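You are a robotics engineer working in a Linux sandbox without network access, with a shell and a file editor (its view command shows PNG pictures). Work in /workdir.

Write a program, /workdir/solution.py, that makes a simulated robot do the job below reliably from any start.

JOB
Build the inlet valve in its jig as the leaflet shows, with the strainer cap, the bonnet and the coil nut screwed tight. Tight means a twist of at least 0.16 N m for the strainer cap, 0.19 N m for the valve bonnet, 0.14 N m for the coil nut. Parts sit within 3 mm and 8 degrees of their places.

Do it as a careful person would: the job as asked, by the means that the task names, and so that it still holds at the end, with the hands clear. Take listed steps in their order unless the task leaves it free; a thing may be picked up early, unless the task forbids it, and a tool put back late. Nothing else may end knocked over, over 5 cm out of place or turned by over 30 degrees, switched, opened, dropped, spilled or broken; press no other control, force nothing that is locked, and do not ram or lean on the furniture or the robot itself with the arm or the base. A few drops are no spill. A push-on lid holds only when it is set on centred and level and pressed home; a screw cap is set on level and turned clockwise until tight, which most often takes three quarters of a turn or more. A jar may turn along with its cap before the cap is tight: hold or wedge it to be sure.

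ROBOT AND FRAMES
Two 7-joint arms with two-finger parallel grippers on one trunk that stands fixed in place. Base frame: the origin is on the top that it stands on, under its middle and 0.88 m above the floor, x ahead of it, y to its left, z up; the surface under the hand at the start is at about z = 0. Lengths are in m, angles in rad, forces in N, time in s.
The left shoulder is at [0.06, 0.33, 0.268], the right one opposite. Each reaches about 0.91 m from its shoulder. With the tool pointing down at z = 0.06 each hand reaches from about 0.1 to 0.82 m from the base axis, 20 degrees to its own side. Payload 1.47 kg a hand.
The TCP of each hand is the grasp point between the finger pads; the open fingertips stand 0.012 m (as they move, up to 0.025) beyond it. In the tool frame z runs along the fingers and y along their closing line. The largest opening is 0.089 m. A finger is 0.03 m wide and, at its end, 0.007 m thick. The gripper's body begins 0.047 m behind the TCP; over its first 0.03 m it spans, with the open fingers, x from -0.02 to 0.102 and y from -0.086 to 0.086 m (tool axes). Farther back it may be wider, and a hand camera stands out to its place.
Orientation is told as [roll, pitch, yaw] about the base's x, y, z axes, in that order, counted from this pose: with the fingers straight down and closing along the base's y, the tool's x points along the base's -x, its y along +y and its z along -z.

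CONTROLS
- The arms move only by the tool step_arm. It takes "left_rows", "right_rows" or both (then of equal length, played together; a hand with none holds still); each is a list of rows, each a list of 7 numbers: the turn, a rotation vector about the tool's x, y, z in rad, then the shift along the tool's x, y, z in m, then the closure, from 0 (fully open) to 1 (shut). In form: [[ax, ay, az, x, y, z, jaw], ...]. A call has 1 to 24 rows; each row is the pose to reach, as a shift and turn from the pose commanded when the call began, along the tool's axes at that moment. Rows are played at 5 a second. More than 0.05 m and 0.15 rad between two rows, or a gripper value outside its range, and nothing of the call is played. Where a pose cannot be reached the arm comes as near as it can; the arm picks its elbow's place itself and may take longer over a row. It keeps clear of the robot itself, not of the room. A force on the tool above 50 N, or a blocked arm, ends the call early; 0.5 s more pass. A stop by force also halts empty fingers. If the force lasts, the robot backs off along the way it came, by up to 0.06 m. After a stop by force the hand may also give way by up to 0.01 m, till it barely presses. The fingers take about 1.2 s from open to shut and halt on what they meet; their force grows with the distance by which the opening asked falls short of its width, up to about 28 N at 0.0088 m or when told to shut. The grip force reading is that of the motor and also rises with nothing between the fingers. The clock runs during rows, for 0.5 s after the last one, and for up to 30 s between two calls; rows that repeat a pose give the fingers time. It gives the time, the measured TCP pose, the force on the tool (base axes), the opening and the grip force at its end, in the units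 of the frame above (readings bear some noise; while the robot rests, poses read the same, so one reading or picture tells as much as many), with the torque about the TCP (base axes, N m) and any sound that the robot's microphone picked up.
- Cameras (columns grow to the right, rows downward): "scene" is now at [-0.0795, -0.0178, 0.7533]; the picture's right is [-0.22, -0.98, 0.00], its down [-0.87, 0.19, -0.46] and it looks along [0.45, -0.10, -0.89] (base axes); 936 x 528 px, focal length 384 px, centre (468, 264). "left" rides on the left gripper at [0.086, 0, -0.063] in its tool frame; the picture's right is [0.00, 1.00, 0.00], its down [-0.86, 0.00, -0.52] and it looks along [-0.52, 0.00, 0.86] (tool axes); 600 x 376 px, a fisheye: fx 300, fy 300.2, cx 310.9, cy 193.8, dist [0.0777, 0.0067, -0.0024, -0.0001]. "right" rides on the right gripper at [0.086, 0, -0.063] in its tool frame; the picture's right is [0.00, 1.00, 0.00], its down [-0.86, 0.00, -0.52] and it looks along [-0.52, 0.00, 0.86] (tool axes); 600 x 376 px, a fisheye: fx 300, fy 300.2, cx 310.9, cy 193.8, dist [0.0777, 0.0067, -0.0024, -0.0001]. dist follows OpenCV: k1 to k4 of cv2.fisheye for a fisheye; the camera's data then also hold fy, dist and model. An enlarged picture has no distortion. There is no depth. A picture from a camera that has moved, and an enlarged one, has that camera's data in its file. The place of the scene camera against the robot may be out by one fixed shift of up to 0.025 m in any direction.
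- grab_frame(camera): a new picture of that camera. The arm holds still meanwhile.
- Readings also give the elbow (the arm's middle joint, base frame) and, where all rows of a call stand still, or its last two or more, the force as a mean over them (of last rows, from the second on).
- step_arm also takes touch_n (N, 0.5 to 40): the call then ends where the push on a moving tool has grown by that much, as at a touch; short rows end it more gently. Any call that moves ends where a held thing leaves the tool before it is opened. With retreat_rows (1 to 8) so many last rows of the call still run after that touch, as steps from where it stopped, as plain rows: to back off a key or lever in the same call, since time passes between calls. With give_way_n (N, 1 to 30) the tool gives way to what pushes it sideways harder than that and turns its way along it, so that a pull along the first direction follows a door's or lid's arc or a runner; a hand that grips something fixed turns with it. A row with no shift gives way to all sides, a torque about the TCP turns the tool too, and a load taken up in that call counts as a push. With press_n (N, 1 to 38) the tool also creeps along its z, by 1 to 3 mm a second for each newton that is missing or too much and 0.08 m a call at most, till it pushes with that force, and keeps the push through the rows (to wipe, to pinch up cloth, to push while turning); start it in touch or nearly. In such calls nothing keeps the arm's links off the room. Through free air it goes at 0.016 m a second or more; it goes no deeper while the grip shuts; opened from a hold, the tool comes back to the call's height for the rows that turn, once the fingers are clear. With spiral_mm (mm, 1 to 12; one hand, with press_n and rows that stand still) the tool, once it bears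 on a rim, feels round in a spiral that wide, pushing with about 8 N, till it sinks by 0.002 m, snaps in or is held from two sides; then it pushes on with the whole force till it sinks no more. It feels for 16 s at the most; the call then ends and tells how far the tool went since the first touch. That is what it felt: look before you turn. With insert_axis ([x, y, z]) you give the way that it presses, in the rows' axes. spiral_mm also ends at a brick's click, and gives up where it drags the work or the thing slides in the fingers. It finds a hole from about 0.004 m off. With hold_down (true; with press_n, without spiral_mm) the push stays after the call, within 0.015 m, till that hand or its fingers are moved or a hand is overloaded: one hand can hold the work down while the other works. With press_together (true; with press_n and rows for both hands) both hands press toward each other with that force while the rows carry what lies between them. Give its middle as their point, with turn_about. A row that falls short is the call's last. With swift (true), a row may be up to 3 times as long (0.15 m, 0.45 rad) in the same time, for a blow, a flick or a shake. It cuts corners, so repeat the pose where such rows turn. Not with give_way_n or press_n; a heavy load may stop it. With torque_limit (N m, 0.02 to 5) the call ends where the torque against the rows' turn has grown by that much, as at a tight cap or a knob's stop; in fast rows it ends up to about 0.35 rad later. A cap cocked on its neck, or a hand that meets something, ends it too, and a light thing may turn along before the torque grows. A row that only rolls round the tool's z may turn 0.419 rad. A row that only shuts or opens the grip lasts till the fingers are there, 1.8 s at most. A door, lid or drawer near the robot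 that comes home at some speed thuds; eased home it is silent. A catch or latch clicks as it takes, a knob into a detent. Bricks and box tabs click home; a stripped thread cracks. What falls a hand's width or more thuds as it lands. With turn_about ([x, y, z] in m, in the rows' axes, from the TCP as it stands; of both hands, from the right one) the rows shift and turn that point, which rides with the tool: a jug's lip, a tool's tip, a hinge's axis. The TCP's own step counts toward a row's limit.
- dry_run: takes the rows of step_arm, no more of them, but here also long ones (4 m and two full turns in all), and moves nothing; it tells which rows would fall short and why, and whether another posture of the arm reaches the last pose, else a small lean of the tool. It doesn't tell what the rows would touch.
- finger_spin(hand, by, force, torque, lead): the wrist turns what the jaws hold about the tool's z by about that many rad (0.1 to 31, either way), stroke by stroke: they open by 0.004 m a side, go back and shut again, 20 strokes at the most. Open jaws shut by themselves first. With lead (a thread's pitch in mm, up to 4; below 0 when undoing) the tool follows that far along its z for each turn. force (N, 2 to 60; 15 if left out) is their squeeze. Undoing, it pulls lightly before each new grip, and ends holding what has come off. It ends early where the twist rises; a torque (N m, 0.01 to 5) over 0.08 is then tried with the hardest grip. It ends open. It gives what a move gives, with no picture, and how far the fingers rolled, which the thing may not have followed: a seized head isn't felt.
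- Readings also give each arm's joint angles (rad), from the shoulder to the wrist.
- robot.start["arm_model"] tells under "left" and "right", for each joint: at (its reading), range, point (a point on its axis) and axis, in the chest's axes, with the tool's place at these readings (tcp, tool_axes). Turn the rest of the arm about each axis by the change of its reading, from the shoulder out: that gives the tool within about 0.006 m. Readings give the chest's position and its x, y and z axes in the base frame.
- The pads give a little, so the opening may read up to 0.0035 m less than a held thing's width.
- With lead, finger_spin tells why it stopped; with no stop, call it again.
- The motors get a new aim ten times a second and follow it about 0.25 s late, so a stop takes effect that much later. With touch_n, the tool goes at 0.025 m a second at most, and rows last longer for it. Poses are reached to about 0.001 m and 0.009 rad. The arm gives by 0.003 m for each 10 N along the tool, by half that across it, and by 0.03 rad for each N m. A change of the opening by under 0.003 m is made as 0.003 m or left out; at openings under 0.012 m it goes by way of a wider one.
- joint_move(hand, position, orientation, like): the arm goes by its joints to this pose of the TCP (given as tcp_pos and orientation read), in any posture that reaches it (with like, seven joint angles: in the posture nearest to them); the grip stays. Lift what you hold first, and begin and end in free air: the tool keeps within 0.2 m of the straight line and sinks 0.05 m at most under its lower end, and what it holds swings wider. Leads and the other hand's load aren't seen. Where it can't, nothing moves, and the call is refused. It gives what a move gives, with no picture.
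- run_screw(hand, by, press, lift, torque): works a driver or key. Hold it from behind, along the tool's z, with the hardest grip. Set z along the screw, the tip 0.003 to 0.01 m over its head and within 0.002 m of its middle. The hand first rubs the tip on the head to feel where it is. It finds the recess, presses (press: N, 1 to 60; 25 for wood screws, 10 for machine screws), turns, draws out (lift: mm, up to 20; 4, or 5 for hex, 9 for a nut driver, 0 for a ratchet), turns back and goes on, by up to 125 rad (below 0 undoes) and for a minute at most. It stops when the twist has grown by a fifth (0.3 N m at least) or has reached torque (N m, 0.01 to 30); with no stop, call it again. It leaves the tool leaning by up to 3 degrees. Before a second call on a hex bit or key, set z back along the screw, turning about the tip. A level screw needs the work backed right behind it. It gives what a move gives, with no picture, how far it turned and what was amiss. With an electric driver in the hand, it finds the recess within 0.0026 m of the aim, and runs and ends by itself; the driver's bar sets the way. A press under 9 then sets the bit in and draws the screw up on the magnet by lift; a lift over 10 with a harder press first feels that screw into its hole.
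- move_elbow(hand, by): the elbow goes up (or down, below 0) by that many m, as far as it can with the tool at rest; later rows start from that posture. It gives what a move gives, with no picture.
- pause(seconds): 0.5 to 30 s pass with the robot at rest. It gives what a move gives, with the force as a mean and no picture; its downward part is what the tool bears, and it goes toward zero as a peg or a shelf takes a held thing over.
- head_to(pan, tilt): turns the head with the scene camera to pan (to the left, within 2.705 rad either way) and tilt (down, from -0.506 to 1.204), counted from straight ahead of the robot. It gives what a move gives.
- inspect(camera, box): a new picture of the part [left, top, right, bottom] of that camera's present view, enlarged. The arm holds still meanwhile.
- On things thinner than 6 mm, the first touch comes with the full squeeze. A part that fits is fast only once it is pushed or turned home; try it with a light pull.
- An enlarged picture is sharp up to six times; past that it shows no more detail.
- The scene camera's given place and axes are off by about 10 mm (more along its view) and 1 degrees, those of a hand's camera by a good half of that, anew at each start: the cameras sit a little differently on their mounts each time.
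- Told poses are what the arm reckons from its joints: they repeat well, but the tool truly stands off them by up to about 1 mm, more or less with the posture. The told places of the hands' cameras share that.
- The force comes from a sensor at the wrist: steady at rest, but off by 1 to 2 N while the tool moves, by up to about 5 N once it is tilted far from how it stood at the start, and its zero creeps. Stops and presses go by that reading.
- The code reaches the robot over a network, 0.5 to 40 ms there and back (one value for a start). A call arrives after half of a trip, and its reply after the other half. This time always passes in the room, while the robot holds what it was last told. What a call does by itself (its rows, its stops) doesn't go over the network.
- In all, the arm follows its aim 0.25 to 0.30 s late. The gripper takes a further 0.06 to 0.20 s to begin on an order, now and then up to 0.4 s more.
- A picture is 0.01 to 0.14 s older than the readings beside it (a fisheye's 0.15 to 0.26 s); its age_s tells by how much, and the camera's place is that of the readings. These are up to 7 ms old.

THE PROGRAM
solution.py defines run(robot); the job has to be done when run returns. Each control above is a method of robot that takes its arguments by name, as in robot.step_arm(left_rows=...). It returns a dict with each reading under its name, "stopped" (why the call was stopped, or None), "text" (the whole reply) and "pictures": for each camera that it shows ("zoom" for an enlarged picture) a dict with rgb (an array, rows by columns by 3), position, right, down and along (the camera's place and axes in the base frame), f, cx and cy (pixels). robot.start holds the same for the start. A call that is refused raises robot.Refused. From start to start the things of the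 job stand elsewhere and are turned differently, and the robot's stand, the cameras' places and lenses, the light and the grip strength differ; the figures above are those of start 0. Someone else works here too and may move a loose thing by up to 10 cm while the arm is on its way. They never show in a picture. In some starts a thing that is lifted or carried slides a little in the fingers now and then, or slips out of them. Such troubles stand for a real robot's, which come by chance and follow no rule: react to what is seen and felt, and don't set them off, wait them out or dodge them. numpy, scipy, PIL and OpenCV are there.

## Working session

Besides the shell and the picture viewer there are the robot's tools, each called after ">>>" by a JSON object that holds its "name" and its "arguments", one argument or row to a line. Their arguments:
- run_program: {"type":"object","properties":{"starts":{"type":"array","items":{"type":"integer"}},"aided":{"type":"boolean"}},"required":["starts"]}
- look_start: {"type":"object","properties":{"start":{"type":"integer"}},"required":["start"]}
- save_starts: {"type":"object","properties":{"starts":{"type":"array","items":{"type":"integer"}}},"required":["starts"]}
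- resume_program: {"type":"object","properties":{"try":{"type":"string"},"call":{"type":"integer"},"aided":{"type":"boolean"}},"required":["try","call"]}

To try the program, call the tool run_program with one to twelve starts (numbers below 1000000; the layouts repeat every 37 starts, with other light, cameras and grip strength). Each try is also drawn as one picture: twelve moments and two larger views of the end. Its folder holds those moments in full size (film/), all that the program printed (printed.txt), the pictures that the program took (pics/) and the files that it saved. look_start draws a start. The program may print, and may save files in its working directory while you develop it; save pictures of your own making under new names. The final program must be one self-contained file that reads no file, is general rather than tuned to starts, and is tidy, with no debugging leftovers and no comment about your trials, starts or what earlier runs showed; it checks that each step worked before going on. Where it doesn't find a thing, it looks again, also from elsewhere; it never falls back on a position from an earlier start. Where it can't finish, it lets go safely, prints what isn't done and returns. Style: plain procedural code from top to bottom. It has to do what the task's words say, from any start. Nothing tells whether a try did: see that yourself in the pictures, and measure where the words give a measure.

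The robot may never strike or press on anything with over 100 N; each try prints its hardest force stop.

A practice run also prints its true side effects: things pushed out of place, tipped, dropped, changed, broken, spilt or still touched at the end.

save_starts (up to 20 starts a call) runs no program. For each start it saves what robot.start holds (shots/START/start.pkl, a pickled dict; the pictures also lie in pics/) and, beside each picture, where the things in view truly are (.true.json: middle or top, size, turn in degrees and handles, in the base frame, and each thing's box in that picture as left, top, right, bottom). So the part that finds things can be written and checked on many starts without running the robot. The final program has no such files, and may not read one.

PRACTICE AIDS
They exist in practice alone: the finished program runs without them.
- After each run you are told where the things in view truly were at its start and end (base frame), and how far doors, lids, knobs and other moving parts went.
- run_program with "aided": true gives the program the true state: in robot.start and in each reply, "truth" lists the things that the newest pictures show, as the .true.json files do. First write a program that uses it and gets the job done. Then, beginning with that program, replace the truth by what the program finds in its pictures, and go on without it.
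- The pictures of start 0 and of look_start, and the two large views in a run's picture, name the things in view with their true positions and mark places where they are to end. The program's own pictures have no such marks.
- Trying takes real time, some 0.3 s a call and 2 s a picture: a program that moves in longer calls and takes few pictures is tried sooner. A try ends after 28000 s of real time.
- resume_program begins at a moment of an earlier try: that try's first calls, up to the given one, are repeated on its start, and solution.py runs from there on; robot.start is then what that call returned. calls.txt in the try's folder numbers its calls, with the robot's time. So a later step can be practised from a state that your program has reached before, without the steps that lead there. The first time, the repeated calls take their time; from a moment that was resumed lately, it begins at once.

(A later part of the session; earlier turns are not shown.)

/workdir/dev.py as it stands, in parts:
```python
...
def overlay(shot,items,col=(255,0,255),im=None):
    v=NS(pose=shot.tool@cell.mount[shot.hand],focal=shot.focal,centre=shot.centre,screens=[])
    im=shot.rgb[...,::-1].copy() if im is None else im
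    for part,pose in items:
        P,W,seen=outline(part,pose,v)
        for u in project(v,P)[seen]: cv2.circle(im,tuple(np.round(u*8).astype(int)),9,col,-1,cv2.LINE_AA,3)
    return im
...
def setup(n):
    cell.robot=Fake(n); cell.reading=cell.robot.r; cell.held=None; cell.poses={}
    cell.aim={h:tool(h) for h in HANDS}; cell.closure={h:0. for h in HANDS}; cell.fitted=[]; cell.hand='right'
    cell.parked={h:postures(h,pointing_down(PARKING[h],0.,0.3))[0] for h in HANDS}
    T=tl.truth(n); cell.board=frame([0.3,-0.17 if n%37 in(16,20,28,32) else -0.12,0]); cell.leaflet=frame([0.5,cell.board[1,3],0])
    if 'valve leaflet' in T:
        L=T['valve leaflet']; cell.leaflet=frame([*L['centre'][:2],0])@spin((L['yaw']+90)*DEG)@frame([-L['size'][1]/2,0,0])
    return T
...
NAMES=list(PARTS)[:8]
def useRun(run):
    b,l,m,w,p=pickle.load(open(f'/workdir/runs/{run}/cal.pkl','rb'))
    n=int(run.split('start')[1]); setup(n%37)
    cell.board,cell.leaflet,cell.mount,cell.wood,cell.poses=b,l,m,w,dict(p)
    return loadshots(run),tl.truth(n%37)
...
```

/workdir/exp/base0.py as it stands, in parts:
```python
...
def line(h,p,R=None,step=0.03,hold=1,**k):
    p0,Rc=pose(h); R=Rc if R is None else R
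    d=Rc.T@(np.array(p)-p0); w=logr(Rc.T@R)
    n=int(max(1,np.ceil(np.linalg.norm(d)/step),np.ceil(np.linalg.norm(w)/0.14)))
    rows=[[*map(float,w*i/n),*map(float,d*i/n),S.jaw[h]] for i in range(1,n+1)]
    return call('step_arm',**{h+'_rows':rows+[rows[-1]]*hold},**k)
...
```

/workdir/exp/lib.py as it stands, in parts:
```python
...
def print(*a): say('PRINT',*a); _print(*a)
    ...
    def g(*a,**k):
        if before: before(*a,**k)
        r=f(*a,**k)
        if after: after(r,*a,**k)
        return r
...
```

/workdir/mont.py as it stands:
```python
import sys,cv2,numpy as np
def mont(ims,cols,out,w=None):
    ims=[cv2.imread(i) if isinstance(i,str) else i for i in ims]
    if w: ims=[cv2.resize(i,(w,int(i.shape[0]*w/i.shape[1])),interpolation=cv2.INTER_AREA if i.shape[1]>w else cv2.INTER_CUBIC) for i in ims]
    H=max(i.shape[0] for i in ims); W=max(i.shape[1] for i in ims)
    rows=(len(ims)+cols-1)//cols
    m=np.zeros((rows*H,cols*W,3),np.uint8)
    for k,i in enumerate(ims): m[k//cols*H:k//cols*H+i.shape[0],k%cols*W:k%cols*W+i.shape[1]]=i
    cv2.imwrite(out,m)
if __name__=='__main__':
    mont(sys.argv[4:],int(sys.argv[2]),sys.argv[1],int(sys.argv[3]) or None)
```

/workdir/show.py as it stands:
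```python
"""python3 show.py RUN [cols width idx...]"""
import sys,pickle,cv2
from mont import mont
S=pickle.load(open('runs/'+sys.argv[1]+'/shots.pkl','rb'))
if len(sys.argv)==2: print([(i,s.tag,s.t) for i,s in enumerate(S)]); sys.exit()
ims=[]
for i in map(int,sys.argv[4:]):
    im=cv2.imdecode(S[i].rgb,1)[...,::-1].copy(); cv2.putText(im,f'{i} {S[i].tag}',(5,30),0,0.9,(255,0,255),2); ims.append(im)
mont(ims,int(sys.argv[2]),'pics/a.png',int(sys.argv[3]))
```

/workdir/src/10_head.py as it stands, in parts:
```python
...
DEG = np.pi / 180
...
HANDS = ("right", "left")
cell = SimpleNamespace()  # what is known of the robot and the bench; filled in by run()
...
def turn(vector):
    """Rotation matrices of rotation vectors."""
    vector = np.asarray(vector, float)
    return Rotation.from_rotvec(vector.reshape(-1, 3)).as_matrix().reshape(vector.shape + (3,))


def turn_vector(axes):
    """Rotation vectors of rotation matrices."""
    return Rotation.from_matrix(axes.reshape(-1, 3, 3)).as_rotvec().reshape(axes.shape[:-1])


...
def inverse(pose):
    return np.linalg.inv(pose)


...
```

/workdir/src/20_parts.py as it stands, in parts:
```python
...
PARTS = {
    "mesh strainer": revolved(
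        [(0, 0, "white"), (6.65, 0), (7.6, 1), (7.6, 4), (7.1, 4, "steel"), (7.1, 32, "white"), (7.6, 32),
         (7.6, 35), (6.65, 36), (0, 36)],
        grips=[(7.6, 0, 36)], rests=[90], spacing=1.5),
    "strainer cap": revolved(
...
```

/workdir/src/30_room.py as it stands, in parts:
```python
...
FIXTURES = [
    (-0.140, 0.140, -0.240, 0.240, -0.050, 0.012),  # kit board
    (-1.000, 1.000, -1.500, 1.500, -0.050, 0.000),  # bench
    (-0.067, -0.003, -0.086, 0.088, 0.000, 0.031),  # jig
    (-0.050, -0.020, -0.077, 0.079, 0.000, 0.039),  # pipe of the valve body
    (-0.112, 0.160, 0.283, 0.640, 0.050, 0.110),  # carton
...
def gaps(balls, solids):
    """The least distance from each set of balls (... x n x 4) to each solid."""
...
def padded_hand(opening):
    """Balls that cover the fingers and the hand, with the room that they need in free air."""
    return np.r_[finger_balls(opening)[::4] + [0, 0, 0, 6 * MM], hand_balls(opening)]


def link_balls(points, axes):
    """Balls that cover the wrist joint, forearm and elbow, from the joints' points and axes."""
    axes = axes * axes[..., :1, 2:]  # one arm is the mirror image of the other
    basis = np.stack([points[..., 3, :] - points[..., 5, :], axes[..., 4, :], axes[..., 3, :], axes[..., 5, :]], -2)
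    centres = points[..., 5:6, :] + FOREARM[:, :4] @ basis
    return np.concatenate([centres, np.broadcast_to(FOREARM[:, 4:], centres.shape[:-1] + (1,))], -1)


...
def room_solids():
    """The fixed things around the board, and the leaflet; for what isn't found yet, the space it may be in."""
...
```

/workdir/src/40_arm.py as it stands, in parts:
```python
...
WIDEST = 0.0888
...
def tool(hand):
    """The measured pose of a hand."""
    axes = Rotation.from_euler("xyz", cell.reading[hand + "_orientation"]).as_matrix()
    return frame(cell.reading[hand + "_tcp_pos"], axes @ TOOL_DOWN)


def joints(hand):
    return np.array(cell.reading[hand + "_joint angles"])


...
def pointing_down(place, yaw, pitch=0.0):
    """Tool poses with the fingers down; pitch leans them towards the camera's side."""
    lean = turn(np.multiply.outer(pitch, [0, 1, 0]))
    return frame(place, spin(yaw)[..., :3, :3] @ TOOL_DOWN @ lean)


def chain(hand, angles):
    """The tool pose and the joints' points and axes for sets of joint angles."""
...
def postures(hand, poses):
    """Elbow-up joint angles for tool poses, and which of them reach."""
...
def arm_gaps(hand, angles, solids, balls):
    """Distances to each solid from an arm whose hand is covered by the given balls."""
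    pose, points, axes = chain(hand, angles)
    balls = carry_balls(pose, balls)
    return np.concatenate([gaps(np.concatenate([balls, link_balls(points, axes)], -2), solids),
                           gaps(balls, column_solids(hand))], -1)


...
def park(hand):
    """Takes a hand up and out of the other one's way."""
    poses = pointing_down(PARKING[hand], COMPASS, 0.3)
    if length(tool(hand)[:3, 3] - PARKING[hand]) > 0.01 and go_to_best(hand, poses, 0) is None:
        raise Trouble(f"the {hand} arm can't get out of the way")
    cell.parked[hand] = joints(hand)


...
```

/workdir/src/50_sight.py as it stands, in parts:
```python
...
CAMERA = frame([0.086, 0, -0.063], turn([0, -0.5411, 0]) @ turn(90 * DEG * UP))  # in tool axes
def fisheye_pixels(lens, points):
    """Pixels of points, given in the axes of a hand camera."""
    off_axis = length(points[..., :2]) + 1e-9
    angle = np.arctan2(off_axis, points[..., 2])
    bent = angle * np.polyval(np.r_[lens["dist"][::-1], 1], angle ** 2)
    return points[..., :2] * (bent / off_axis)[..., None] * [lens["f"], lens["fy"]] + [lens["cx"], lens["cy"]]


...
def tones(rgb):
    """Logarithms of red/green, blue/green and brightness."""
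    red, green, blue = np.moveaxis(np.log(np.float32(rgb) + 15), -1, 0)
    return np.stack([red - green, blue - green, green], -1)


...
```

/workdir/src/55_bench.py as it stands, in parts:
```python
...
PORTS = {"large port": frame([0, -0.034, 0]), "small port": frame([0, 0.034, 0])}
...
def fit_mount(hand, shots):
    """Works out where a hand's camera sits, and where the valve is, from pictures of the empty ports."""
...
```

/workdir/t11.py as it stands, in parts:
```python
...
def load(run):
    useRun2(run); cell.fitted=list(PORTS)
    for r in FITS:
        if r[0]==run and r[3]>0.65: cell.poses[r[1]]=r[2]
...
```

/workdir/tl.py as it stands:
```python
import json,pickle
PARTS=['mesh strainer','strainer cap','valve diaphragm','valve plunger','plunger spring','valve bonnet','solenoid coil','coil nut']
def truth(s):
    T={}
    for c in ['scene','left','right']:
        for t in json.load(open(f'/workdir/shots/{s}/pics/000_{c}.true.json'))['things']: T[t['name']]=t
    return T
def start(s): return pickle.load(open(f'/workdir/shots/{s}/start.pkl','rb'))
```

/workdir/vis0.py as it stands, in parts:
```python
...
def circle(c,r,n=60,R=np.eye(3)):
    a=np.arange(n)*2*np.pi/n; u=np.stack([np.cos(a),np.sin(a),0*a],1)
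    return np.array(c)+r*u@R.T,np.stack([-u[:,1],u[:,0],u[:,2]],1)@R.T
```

View /workdir/runs/024_start1121/film.png

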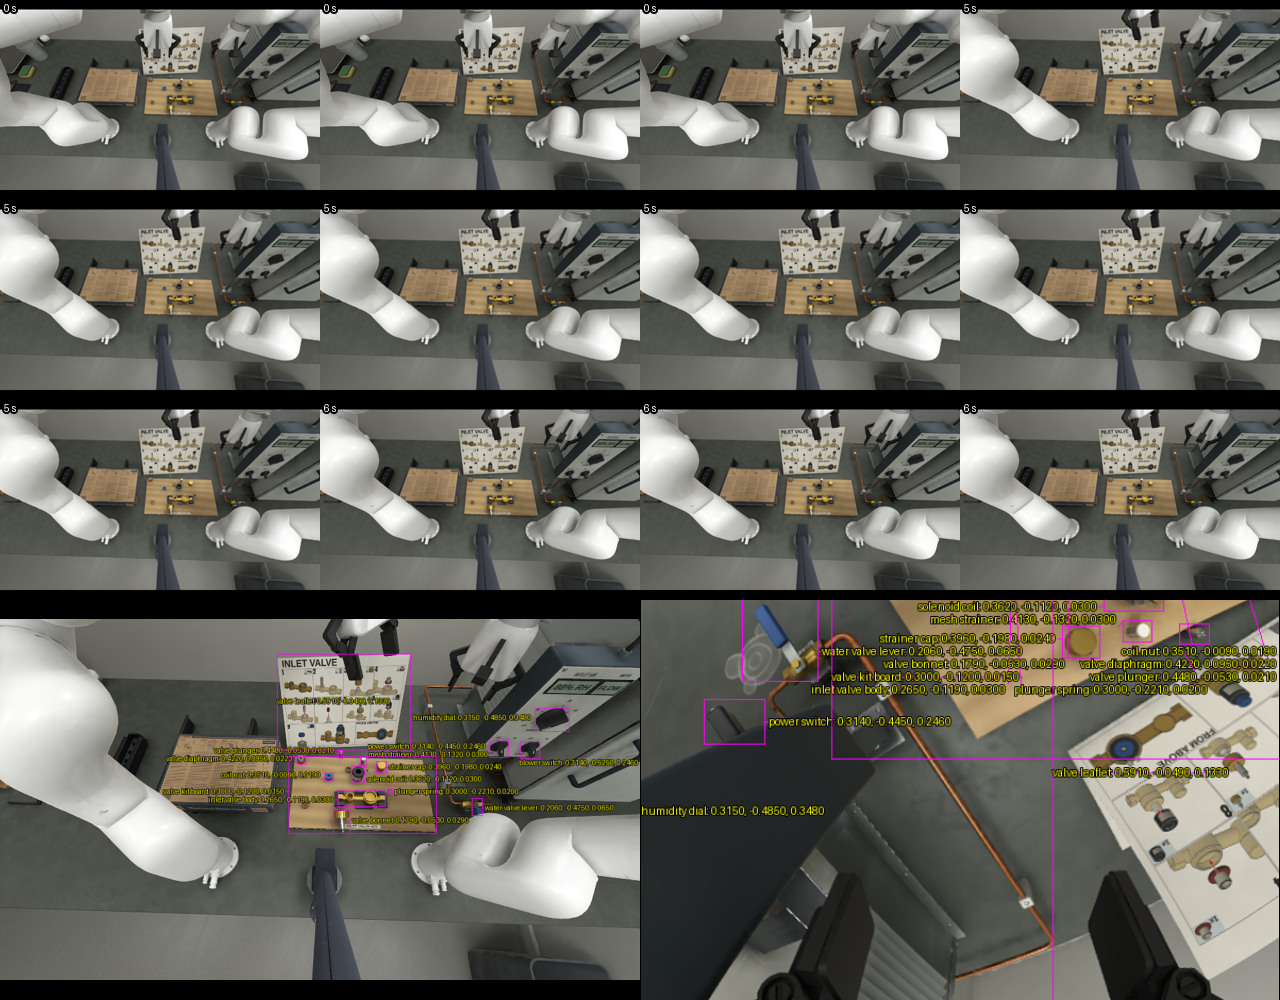

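```bash
cd /workdir && dmesg 2>/dev/null | tail -5; cat > t16.py <<'E'
from dev import *
for n in range(37):
    setup(n); cell.parked={h:joints(h) for h in HANDS}
    out=[]
    for h in HANDS:
        T=tool(h); g=arm_gaps(h,joints(h),np.array(room_solids()),padded_hand(WIDEST))
        out.append(f"{h[0]} {T[:3,3].round(3)} yaw {np.arctan2(-T[1,0],-T[0,0])/DEG:4.0f} gap {g.min()*1e3:4.0f} @{g.argmin():2d}")
    print(n,*out)
E
python3 t16.py
```

```text
0 r [ 0.187 -0.595  0.264] yaw   -0 gap  -15 @14 l [0.391 0.032 0.325] yaw   -0 gap  190 @18
1 r [ 0.275 -0.279  0.324] yaw   -0 gap   40 @ 6 l [0.463 0.001 0.309] yaw   -0 gap  137 @18
2 r [ 0.19  -0.709  0.329] yaw   -0 gap   -0 @14 l [0.463 0.002 0.327] yaw   -0 gap  143 @18
3 r [ 0.42  -0.33   0.292] yaw   -0 gap   12 @ 6 l [0.317 0.045 0.366] yaw   -0 gap  228 @20
4 r [ 0.284 -0.27   0.35 ] yaw   -0 gap   49 @ 6 l [0.386 0.06  0.334] yaw   -0 gap  212 @ 4
5 r [ 0.186 -0.71   0.34 ] yaw   -0 gap    3 @14 l [ 0.462 -0.023  0.306] yaw   -0 gap  104 @18
6 r [ 0.278 -0.37   0.269] yaw   -0 gap    1 @ 7 l [ 0.388 -0.052  0.319] yaw   -0 gap  229 @18
7 r [ 0.342 -0.312  0.367] yaw   -0 gap   -1 @ 6 l [ 0.462 -0.006  0.364] yaw   -0 gap  144 @18
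8 r [ 0.407 -0.22   0.275] yaw   -0 gap   -1 @ 6 l [0.374 0.117 0.345] yaw   -0 gap  200 @20
9 r [ 0.165 -0.604  0.363] yaw   -0 gap   22 @14 l [0.463 0.011 0.358] yaw   -0 gap  136 @18
10 r [ 0.267 -0.378  0.266] yaw   -0 gap    0 @20 l [ 0.462 -0.024  0.269] yaw   -0 gap   86 @18
11 r [ 0.358 -0.292  0.334] yaw   -0 gap    3 @ 6 l [0.385 0.074 0.343] yaw   -0 gap  182 @18
12 r [ 0.37  -0.277  0.334] yaw   -0 gap    1 @ 6 l [ 0.463 -0.017  0.353] yaw    0 gap  146 @18
13 r [ 0.26  -0.383  0.329] yaw    0 gap    5 @ 6 l [ 0.463 -0.011  0.35 ] yaw   -0 gap  134 @18
14 r [ 0.283 -0.271  0.32 ] yaw   -0 gap   35 @ 6 l [0.546 0.015 0.28 ] yaw   -0 gap   16 @18
15 r [ 0.372 -0.275  0.366] yaw   -0 gap   30 @ 6 l [0.463 0.02  0.289] yaw    0 gap  116 @18
16 r [ 0.291 -0.36   0.353] yaw   -0 gap   15 @ 6 l [ 0.462 -0.033  0.237] yaw    0 gap   79 @18
17 r [ 0.202 -0.705  0.279] yaw   -0 gap  -13 @14 l [ 0.462 -0.03   0.304] yaw   -0 gap  120 @18
18 r [ 0.326 -0.216  0.367] yaw   -0 gap   72 @ 6 l [0.456 0.079 0.266] yaw   -0 gap   90 @18
19 r [ 0.193 -0.708  0.346] yaw   -0 gap   -0 @13 l [ 0.463 -0.019  0.326] yaw   -0 gap  131 @18
20 r [ 0.312 -0.343  0.305] yaw   -0 gap   18 @ 6 l [ 0.462 -0.029  0.292] yaw   -0 gap  124 @18
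21 r [ 0.344 -0.31   0.366] yaw   -0 gap    0 @ 6 l [ 0.389 -0.044  0.291] yaw   -0 gap  208 @18
22 r [ 0.393 -0.245  0.332] yaw   -0 gap   15 @ 6 l [0.384 0.076 0.347] yaw   -0 gap  186 @18
23 r [ 0.438 -0.146  0.27 ] yaw   -0 gap   63 @ 6 l [0.336 0.201 0.346] yaw   -0 gap  127 @20
24 r [ 0.264 -0.38   0.307] yaw    0 gap    4 @ 6 l [ 0.39  -0.033  0.294] yaw   -0 gap  205 @18
25 r [ 0.291 -0.36   0.328] yaw   -0 gap   -8 @ 7 l [ 0.462 -0.028  0.337] yaw    0 gap   90 @18
26 r [ 0.175 -0.6    0.335] yaw   -0 gap   12 @14 l [ 0.463 -0.007  0.365] yaw   -0 gap  170 @18
27 r [ 0.347 -0.182  0.364] yaw   -0 gap   86 @ 6 l [0.356 0.163 0.365] yaw   -0 gap  170 @20
28 r [ 0.29  -0.36   0.343] yaw   -0 gap   15 @ 6 l [ 0.463 -0.002  0.262] yaw   -0 gap  114 @18
29 r [ 0.34  -0.314  0.367] yaw   -0 gap   -3 @ 6 l [ 0.391 -0.024  0.36 ] yaw   -0 gap  207 @18
30 r [ 0.289 -0.362  0.327] yaw   -0 gap   -6 @ 7 l [ 0.463 -0.017  0.292] yaw   -0 gap  117 @18
31 r [ 0.169 -0.603  0.311] yaw    0 gap   10 @14 l [ 0.319 -0.026  0.367] yaw   -0 gap  271 @18
32 r [ 0.186 -0.71   0.365] yaw   -0 gap    2 @14 l [ 0.491 -0.015  0.27 ] yaw   -0 gap   89 @18
33 r [ 0.282 -0.272  0.342] yaw   -0 gap   45 @ 6 l [0.319 0.026 0.366] yaw   -0 gap  243 @20
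34 r [ 0.292 -0.359  0.29 ] yaw    0 gap   -9 @ 7 l [ 0.387 -0.063  0.322] yaw   -0 gap  213 @18
35 r [ 0.187 -0.71   0.365] yaw   -0 gap    6 @14 l [ 0.463 -0.017  0.305] yaw   -0 gap  123 @18
36 r [ 0.282 -0.368  0.263] yaw   -0 gap    1 @ 6 l [ 0.389 -0.046  0.326] yaw   -0 gap  176 @18
```

```bash
cd /workdir && ls runs/024_start1121/film runs/024_start1121/pics && python3 show.py 024_start1119 && python3 show.py 024_start1119 4 320 2 3 4 5 6 7 8 9
```

```text
runs/024_start1121/film:
00_0s.png
01_0s.png
02_0s.png
03_5s.png
04_5s.png
05_5s.png
06_5s.png
07_5s.png
08_5s.png
09_6s.png
10_6s.png
11_6s.png

runs/024_start1121/pics:
000_left.json
000_left.png
000_right.json
000_right.png
000_scene.json
000_scene.png
003_zoom.json
003_zoom.png
[(0, 'bench', 2.7), (1, 'bench', 11.2), (2, 'bench', 13.9), (3, 'bench', 20.8), (4, 'bench', 24.4), (5, 'bench', 28.8), (6, 'bench', 32.4), (7, 'bench', 36.0), (8, 'bench', 40.1), (9, 'bench', 43.4), (10, 'bench', 45.8), (11, 'bench', 52.2), (12, 'bench', 55.2), (13, 'bench', 57.6), (14, 'bench', 63.5), (15, 'bench', 70.4), (16, 'bench', 73.9), (17, 'bench', 78.8), (18, 'bench', 81.5), (19, 'bench', 84.2)]
```

View /workdir/pics/a.png

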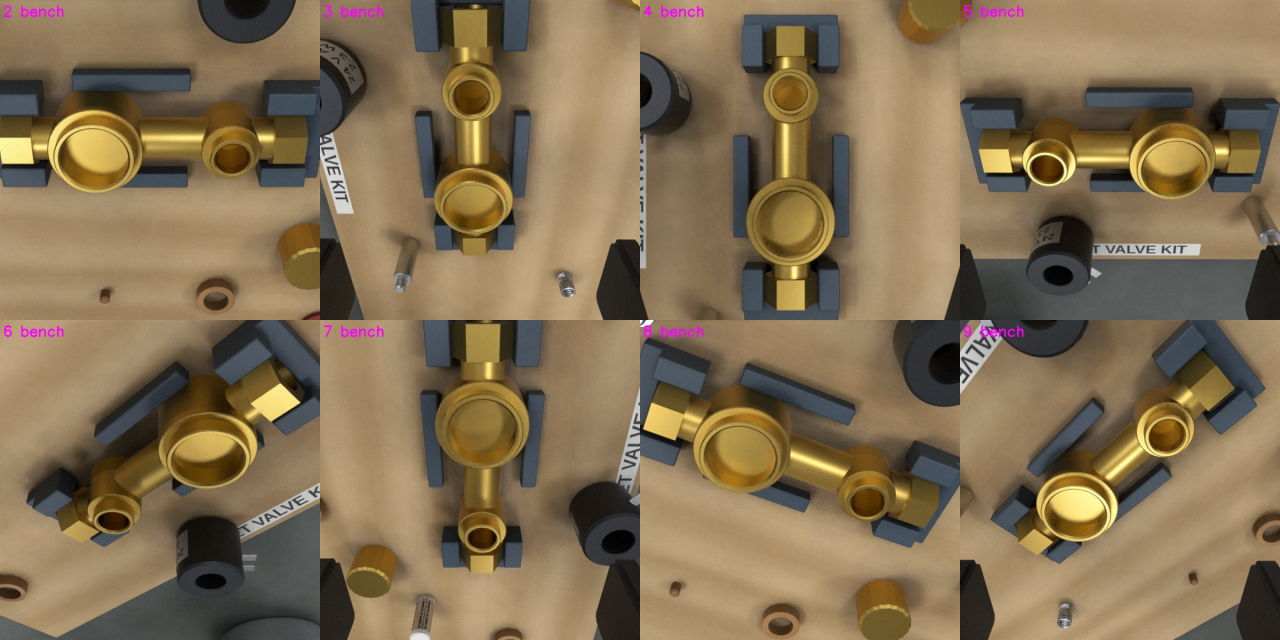

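```bash
cd /workdir && python3 - <<'E'
from mont import mont
import cv2
fs=['runs/024_start1121/film/00_0s.png','runs/024_start1121/film/03_5s.png']
ims=[cv2.imread(f)[0:330,400:936] for f in fs]
mont(ims,2,'pics/b.png',640)
E
```

```text
(no output)
```

View /workdir/pics/b.png

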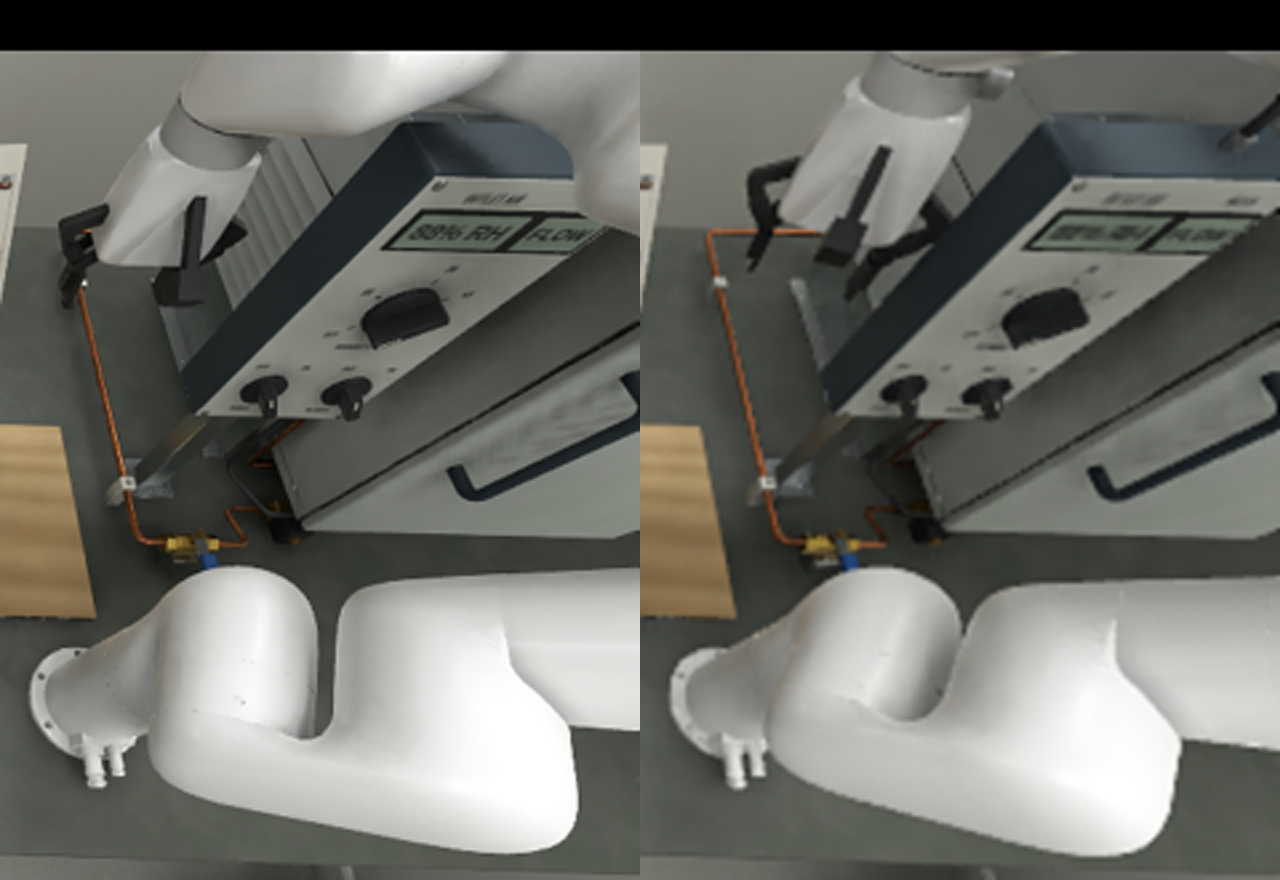

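```bash
cd /workdir && cat runs/024_start1121/pics/000_right.json; cat > t17.py <<'E'
from dev import *
S,T=useRun('024_start1119'); print(cell.board[:3,3],cell.board[1,0]/DEG,cell.wood)
import itertools
for k in range(3):
    shots=S[2+6*k:8+6*k]
    cell.wood['left']=np.median([tones(s.rgb[::8, ::8]) for s in shots], (0, 1, 2))
    e=fit_mount('left',shots); m=inverse(CAMERA)@cell.mount['left']; print(e*1e3,m[:3,3]*1e3,turn_vector(m[:3,:3])/DEG,cell.poses['large port'][:3,3])
    if k==0: mont([overlay(s,[(PARTS[n],cell.poses[n]) for n in PORTS]) for s in shots],3,'pics/a.png',400)
b=pickle.load(open('runs/024_start1121/cal.pkl','rb'))[0]; print(b)
E
python3 t17.py
```

```text
{"position": [0.3506, -0.3163, 0.3267], "right": [-0.0002, 1.0, 0.0003], "down": [0.8563, 0.0, 0.5164], "along": [0.5164, 0.0004, -0.8563], "f": 300.0, "cx": 310.9, "cy": 193.8, "fy": 300.2, "dist": [0.0777, 0.0067, -0.0024, -0.0001], "model": "fisheye", "age_s": 0.2}[ 0.3033 -0.1247  0.    ] -0.134692788300074 {'right': array([ 0.16, -0.32,  4.9 ]), 'left': array([ 0.1437, -0.2502,  4.9127], dtype=float32)}
0.36392914763159 [ 1.7103 -3.3913 -6.5036] [-0.2769  0.0022  0.1817] [ 0.265  -0.149   0.0309]
0.39179936109398555 [ 1.7246 -4.5909 -5.7127] [-0.4498 -0.0412  0.395 ] [ 0.2655 -0.149   0.03  ]
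0.32263569421096355 [ 0.8033 -3.474  -5.3867] [-0.1089  0.237  -0.8556] [ 0.2656 -0.1488  0.0295]
[[ 0.9999  0.011   0.      0.3007]
 [-0.011   0.9999  0.     -0.1247]
 [-0.     -0.      1.      0.    ]
 [ 0.      0.      0.      1.    ]]
```

>>> {"name": "save_starts", "arguments": {
  "starts": [1121]
}}

```text
shots/1121: start.pkl, pics/000_scene.true.json, pics/000_right.true.json, pics/000_left.true.json
```

```bash
cd /workdir && cat > t16.py <<'E'
from dev import *
setup(1121); cell.parked={h:joints(h) for h in HANDS}
true=cell.board.copy()
cell.board=pickle.load(open('runs/024_start1121/cal.pkl','rb'))[0]; cell.leaflet=None
cell.parked['left']=postures('left',pointing_down((0.33,-0.07,0.46),0.,0.3))[0]
h='right'; q0=joints(h); print(tool(h)[:3,3],q0)
park(h); print(cell.robot.log)
cell.board=true; sol=np.array(room_solids())
q1=cell.robot.log[0][1]
for s in np.linspace(0,1,21):
    q=q0+s*(q1-q0); g=arm_gaps(h,q,sol,padded_hand(WIDEST)); T=chain(h,q)[0]
    print(round(s,2),T[:3,3],round(np.arctan2(-T[1,0],-T[0,0])/DEG),(g[6]*1e3).round(1))
E
python3 t16.py
```

```text
[ 0.4378 -0.3167  0.263 ] [ 1.211 -0.642 -0.948  2.241 -0.522  1.346 -2.642]
[('right', array([ 0.76, -0.28, -0.63,  1.84, -0.17,  1.82, -2.28])), ('right', array([ 0.3 ,  0.09, -0.31,  1.44,  0.18,  2.29, -1.92])), ('right', array([-0.02,  0.13, -0.  ,  0.8 ,  0.31,  2.41, -2.17]))]
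0.0 [ 0.4379 -0.3169  0.2631] 0 -58.9
0.05 [ 0.4367 -0.322   0.2694] -2 -51.9
0.1 [ 0.4354 -0.3266  0.2757] -5 -45.0
0.15 [ 0.4338 -0.3308  0.2819] -7 -38.2
0.2 [ 0.4321 -0.3345  0.2879] -9 -34.9
0.25 [ 0.4302 -0.3377  0.2939] -12 -30.2
0.3 [ 0.4282 -0.3405  0.2998] -14 -24.5
0.35 [ 0.4261 -0.3429  0.3055] -16 -18.6
0.4 [ 0.4239 -0.3448  0.3111] -18 -12.6
0.45 [ 0.4217 -0.3464  0.3166] -20 -6.7
0.5 [ 0.4194 -0.3475  0.3219] -22 -3.7
0.55 [ 0.4171 -0.3483  0.327 ] -24 -7.5
0.6 [ 0.4148 -0.3486  0.332 ] -26 -11.3
0.65 [ 0.4125 -0.3487  0.3368] -28 -14.9
0.7 [ 0.4102 -0.3484  0.3415] -30 -18.3
0.75 [ 0.408  -0.3477  0.346 ] -32 -17.5
0.8 [ 0.4058 -0.3468  0.3503] -34 -15.1
0.85 [ 0.4037 -0.3456  0.3544] -36 -18.1
0.9 [ 0.4016 -0.3441  0.3584] -38 -16.8
0.95 [ 0.3996 -0.3424  0.3622] -40 -13.9
1.0 [ 0.3977 -0.3404  0.3658] -42 -10.8
```

View /workdir/pics/a.png

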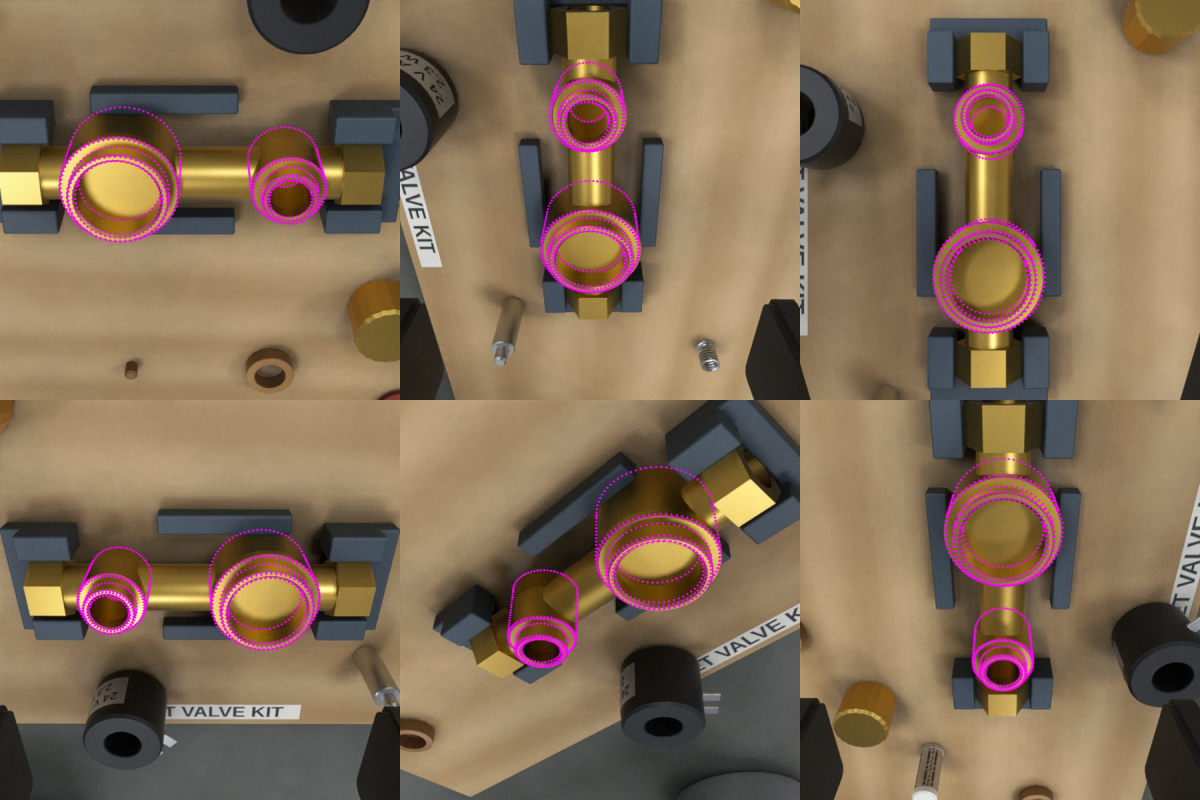

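```bash
cd /workdir && cat > t16.py <<'E'
from dev import *
setup(1121); cell.parked={h:joints(h) for h in HANDS}
h='right'; q0=joints(h)
pose,points,axes=chain(h,q0); print(points, cell.reading['right_elbow']); print(axes)
L=link_balls(points,axes); sol=np.array(room_solids())
print(np.c_[L,gaps(L[:,None],sol)[:,6]])
pic=cell.robot.start['pictures']['scene']; im=pic['rgb'][...,::-1].copy()
R=np.array([pic['right'],pic['down'],pic['along']]).T
def pr(P): l=(P-pic['position'])@R; return np.array([pic['cx'],pic['cy']])+pic['f']*l[...,:2]/l[...,2:], l[...,2]
im=cv2.resize(im,None,fx=2,fy=2)
for b in L:
    u,z=pr(b[:3]); cv2.circle(im,tuple((2*u).astype(int)),int(2*pic['f']*b[3]/z),(255,0,255),1)
sp=FIXTURES[6]
import itertools
C=np.array(list(itertools.product(sp[0:2],sp[2:4],sp[4:6])))+cell.board[:3,3]
for i in range(8):
    for j in range(i):
        if (C[i]!=C[j]).sum()==1: cv2.line(im,tuple((2*pr(C[i])[0]).astype(int)),tuple((2*pr(C[j])[0]).astype(int)),(0,255,0),1)
cv2.imwrite('pics/a.png',im[:900,900:])
E
python3 t16.py
```

```text
[[ 0.0598 -0.33    0.268 ]
 [ 0.0598 -0.33    0.268 ]
 [-0.002  -0.4943  0.5027]
 [ 0.0465 -0.4863  0.521 ]
 [ 0.3713 -0.3533  0.5099]
 [ 0.3713 -0.3533  0.5099]
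 [ 0.438  -0.3169  0.4129]] [0.0469, -0.486, 0.521]
[[ 0.      0.      1.    ]
 [-0.936   0.3521  0.    ]
 [-0.2109 -0.5605  0.8008]
 [-0.3169  0.8142  0.4865]
 [ 0.8557  0.4666 -0.2237]
 [-0.4787  0.878   0.0006]
 [-0.0009  0.0002 -1.    ]]
[[ 0.357  -0.3269  0.5099  0.05    0.0281]
 [ 0.3761 -0.3621  0.5099  0.05   -0.0071]
 [ 0.3952 -0.3972  0.5099  0.05   -0.0346]
 [ 0.3515 -0.4187  0.5211  0.05   -0.0589]
 [ 0.3011 -0.428   0.5323  0.052  -0.0319]
 [ 0.2539 -0.423   0.5412  0.054   0.014 ]
 [ 0.2087 -0.4419  0.5524  0.054   0.0605]
 [ 0.1574 -0.4699  0.5658  0.058   0.1095]
 [ 0.1663 -0.5194  0.5413  0.058   0.0972]
 [ 0.0624 -0.527   0.4967  0.07    0.1886]
 [ 0.0402 -0.47    0.5308  0.07    0.2108]]
```

View /workdir/pics/a.png

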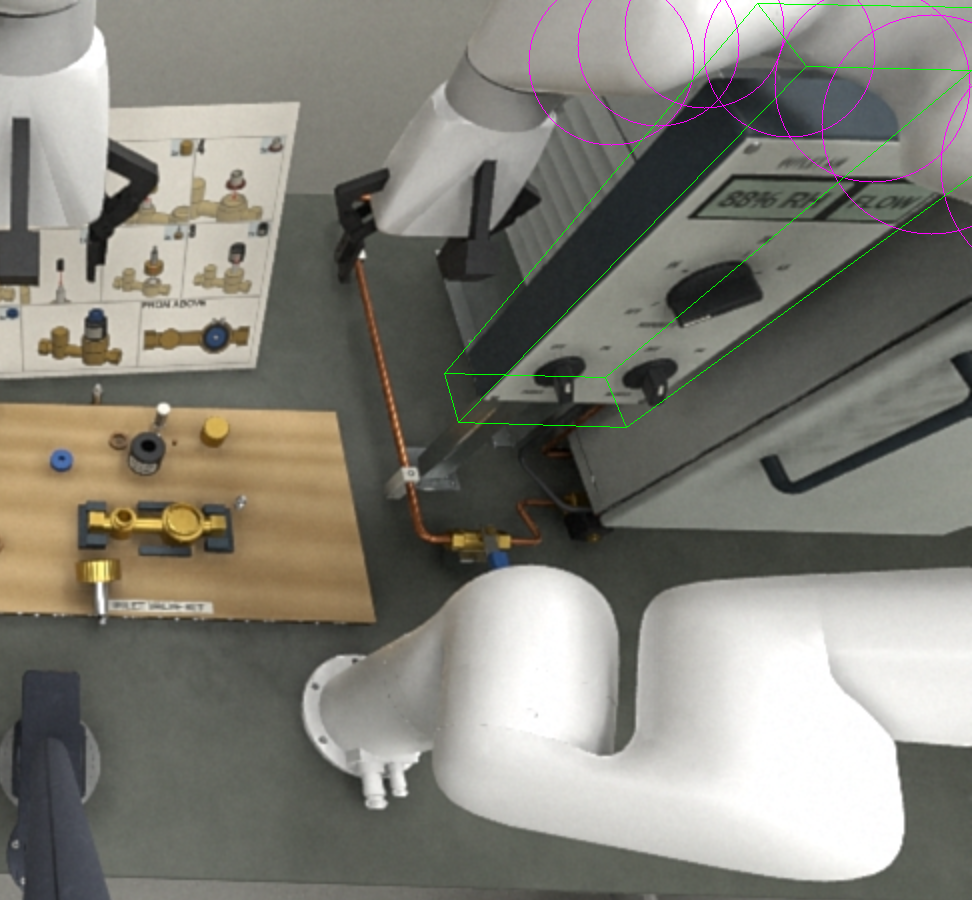

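>>> {"name": "save_starts", "arguments": {
  "starts": [1110,1111,1112,1113,1114,1115,1116,1117,1118,1119,1120,1122,1123,1124,1125,1126,1127,1128,1129,1130]
}}

```text
shots/1110: start.pkl, pics/000_scene.true.json, pics/000_right.true.json, pics/000_left.true.json
shots/1111: start.pkl, pics/000_scene.true.json, pics/000_right.true.json, pics/000_left.true.json
shots/1112: start.pkl, pics/000_scene.true.json, pics/000_right.true.json, pics/000_left.true.json
shots/1113: start.pkl, pics/000_scene.true.json, pics/000_right.true.json, pics/000_left.true.json
shots/1114: start.pkl, pics/000_scene.true.json, pics/000_right.true.json, pics/000_left.true.json
shots/1115: start.pkl, pics/000_scene.true.json, pics/000_right.true.json, pics/000_left.true.json
shots/1116: start.pkl, pics/000_scene.true.json, pics/000_right.true.json, pics/000_left.true.json
shots/1117: start.pkl, pics/000_scene.true.json, pics/000_right.true.json, pics/000_left.true.json
shots/1118: start.pkl, pics/000_scene.true.json, pics/000_right.true.json, pics/000_left.true.json
shots/1119: start.pkl, pics/000_scene.true.json, pics/000_right.true.json, pics/000_left.true.json
shots/1120: start.pkl, pics/000_scene.true.json, pics/000_right.true.json, pics/000_left.true.json
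shots/1122: start.pkl, pics/000_scene.true.json, pics/000_right.true.json, pics/000_left.true.json
shots/1123: start.pkl, pics/000_scene.true.json, pics/000_right.true.json, pics/000_left.true.json
shots/1124: start.pkl, pics/000_scene.true.json, pics/000_right.true.json, pics/000_left.true.json
shots/1125: start.pkl, pics/000_scene.true.json, pics/000_right.true.json, pics/000_left.true.json
shots/1126: start.pkl, pics/000_scene.true.json, pics/000_right.true.json, pics/000_left.true.json
shots/1127: start.pkl, pics/000_scene.true.json, pics/000_right.true.json, pics/000_left.true.json
shots/1128: start.pkl, pics/000_scene.true.json, pics/000_right.true.json, pics/000_left.true.json
shots/1129: start.pkl, pics/000_scene.true.json, pics/000_right.true.json, pics/000_left.true.json
shots/1130: start.pkl, pics/000_scene.true.json, pics/000_right.true.json, pics/000_left.true.json
```

>>> {"name": "save_starts", "arguments": {
  "starts": [1131,1132,1133,1134,1135,1136,1137,1138,1139,1140,1141,1142,1143,1144,1145,1146,1147,1148,1149,1150]
}}

```text
shots/1131: start.pkl, pics/000_scene.true.json, pics/000_right.true.json, pics/000_left.true.json
shots/1132: start.pkl, pics/000_scene.true.json, pics/000_right.true.json, pics/000_left.true.json
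shots/1133: start.pkl, pics/000_scene.true.json, pics/000_right.true.json, pics/000_left.true.json
shots/1134: start.pkl, pics/000_scene.true.json, pics/000_right.true.json, pics/000_left.true.json
shots/1135: start.pkl, pics/000_scene.true.json, pics/000_right.true.json, pics/000_left.true.json
shots/1136: start.pkl, pics/000_scene.true.json, pics/000_right.true.json, pics/000_left.true.json
shots/1137: start.pkl, pics/000_scene.true.json, pics/000_right.true.json, pics/000_left.true.json
shots/1138: start.pkl, pics/000_scene.true.json, pics/000_right.true.json, pics/000_left.true.json
shots/1139: start.pkl, pics/000_scene.true.json, pics/000_right.true.json, pics/000_left.true.json
shots/1140: start.pkl, pics/000_scene.true.json, pics/000_right.true.json, pics/000_left.true.json
shots/1141: start.pkl, pics/000_scene.true.json, pics/000_right.true.json, pics/000_left.true.json
shots/1142: start.pkl, pics/000_scene.true.json, pics/000_right.true.json, pics/000_left.true.json
shots/1143: start.pkl, pics/000_scene.true.json, pics/000_right.true.json, pics/000_left.true.json
shots/1144: start.pkl, pics/000_scene.true.json, pics/000_right.true.json, pics/000_left.true.json
shots/1145: start.pkl, pics/000_scene.true.json, pics/000_right.true.json, pics/000_left.true.json
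shots/1146: start.pkl, pics/000_scene.true.json, pics/000_right.true.json, pics/000_left.true.json
shots/1147: start.pkl, pics/000_scene.true.json, pics/000_right.true.json, pics/000_left.true.json
shots/1148: start.pkl, pics/000_scene.true.json, pics/000_right.true.json, pics/000_left.true.json
shots/1149: start.pkl, pics/000_scene.true.json, pics/000_right.true.json, pics/000_left.true.json
shots/1150: start.pkl, pics/000_scene.true.json, pics/000_right.true.json, pics/000_left.true.json
```

```bash
cd /workdir && cat > t16.py <<'E'
from dev import *
import itertools
setup(1121)
pic=cell.robot.start['pictures']['scene']
R=np.array([pic['right'],pic['down'],pic['along']]).T
def pr(P,g): l=(P-pic['position']-g[:3])@(turn(g[3:6])@R); return np.array([pic['cx'],pic['cy']])+pic['f']*l[...,:2]/l[...,2:]
J=json.load(open('shots/1121/pics/000_scene.true.json')); J=J['things'] if isinstance(J,dict) else J
P=[];U=[]
for t in J:
    if t['name'] in NAMES+['power switch','humidity dial','blower switch','water valve lever']:
        b=t['box']; P.append(t['centre']); U.append([(b[0]+b[2])/2,(b[1]+b[3])/2])
        if t['name'] not in NAMES: print(t)
P=np.array(P);U=np.array(U)
g=least_squares(lambda g:np.r_[(pr(P,g)-U).ravel(),g[:3]/0.015,g[3:]/0.017],np.zeros(6),loss='soft_l1').x; print(g,(pr(P,g)-U).std())
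def hit(u,ax,val):
    d=turn(g[3:6])@R@np.r_[(np.array(u)-[pic['cx'],pic['cy']])/pic['f'],1]; o=pic['position']+g[:3]; return o+d*(val-o[ax])/d[ax]
for name,u in dict(topfront=(823,68.5),botfront=(691.5,201),topback=(809,39),botback=(684,182)).items():
    print(name,hit(u,0,0.325),hit(u,1,-0.405),hit(u,1,-0.41))
E
python3 t16.py
```

```text
{'name': 'power switch', 'centre': [0.314, -0.445, 0.246], 'handles': [[0.306, -0.445, 0.246]], 'moves': 'turns', 'axis': [1.0, 0.0, 0.0], 'pivot': [0.324, -0.445, 0.246], 'now': 0.0, 'shut_open': [0.0, 70.0], 'box': [716, 178, 743, 202]}
{'name': 'humidity dial', 'centre': [0.315, -0.485, 0.348], 'handles': [[0.306, -0.485, 0.348]], 'moves': 'turns', 'axis': [1.0, 0.0, 0.0], 'pivot': [0.324, -0.485, 0.348], 'now': 0.0, 'shut_open': [0.0, 270.0], 'box': [782, 130, 832, 164]}
{'name': 'blower switch', 'centre': [0.314, -0.525, 0.246], 'handles': [[0.306, -0.525, 0.246]], 'moves': 'turns', 'axis': [1.0, 0.0, 0.0], 'pivot': [0.324, -0.525, 0.246], 'now': 0.0, 'shut_open': [0.0, 70.0], 'box': [761, 179, 789, 204]}
{'name': 'water valve lever', 'centre': [0.206, -0.475, 0.065], 'handles': [[0.194, -0.475, 0.067]], 'moves': 'turns', 'axis': [0.0, 0.0, 1.0], 'pivot': [0.25, -0.475, 0.061], 'now': 0.0, 'shut_open': [0.0, 90.0], 'box': [690, 262, 705, 286]}
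[ 0.0065  0.006  -0.0173  0.0002  0.0149 -0.0018] 2.219786376721067
topfront [ 0.325  -0.4071  0.4649] [ 0.3229 -0.405   0.4663] [ 0.3277 -0.41    0.463 ]
botfront [ 0.325  -0.4102  0.1954] [ 0.3201 -0.405   0.202 ] [ 0.3248 -0.41    0.1956]
topback [ 0.325  -0.36    0.4986] [ 0.3737 -0.405   0.4699] [ 0.3792 -0.41    0.4667]
botback [ 0.325  -0.3641  0.2506] [ 0.3688 -0.405   0.1976] [ 0.3742 -0.41    0.1911]
```

```bash
cd /workdir && python3 - <<'E'
from mont import mont
import cv2,glob
ims=[cv2.imread('runs/024_start1121/film/03_5s.png')[0:300,636:936]]
for s in (1111,1114,1118):
    ims.append(cv2.imread(sorted(glob.glob(f'runs/024_start{s}/film/*'))[-1])[0:300,636:936])
mont(ims,4,'pics/b.png',340)
E
```

```text
(no output)
```

View /workdir/pics/b.png

```text
read_image /workdir/pics/b.png failed: ret.returncode=1, ret.stderr=b'convert: the picture is 1360x25500 pixels; each side may be at most 4096\n'
```

```bash
cd /workdir && python3 - <<'E'
from mont import mont
import cv2,glob
fs=['runs/024_start1121/film/03_5s.png']+[sorted(glob.glob(f'runs/024_start{s}/film/*'))[-1] for s in (1111,1114,1118)]
ims=[cv2.imread(f) for f in fs]; print([i.shape for i in ims])
mont([i[:i.shape[0]*2//3,i.shape[1]//2:] for i in ims],4,'pics/b.png',340)
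E
```

```text
[(400, 640, 3), (400, 640, 3), (400, 640, 3), (400, 640, 3)]
```

View /workdir/pics/b.png

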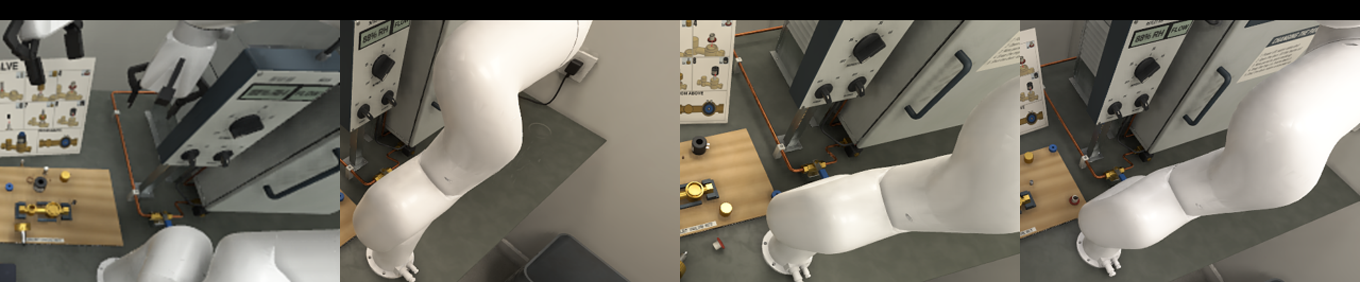

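```bash
cd /workdir && cat > t16.py <<'E'
from dev import *
ims=[]
for n in list(range(37))+list(range(1110,1151)):
    st=tl.start(n); dy=-0.05*(n%37 in(16,20,28,32))
    for c,pic in st['pictures'].items():
        R=np.array([pic['right'],pic['down'],pic['along']]).T
        def pr(P):
            l=(np.array(P)+[0,dy,0]-pic['position'])@R
            return (fisheye_pixels(pic,l) if 'dist' in pic else np.array([pic['cx'],pic['cy']])+pic['f']*l[:2]/l[2]),l[2]
        u,z=pr([0.35,-0.5,0.51]); H,W=pic['rgb'].shape[:2]
        if z>0.1 and 20<u[0]<W-20 and 15<u[1]<H-10:
            im=np.pad(pic['rgb'][...,::-1],((100,100),(100,100),(0,0))).copy()
            for P in ([0.325,-0.41,0.466],[0.35,-0.485,0.466],[0.35,-0.485,0.52]): cv2.circle(im,tuple((pr(P)[0]+100).astype(int)),2,(255,0,255),-1)
            x,y=u.astype(int); ims.append(im[y:y+200,x:x+200].copy()); cv2.putText(ims[-1],f'{n}{c[0]}',(3,190),0,0.5,(0,255,0))
print(len(ims)); mont(ims[:15],5,'pics/b.png',280)
E
python3 t16.py
```

```text
19
```

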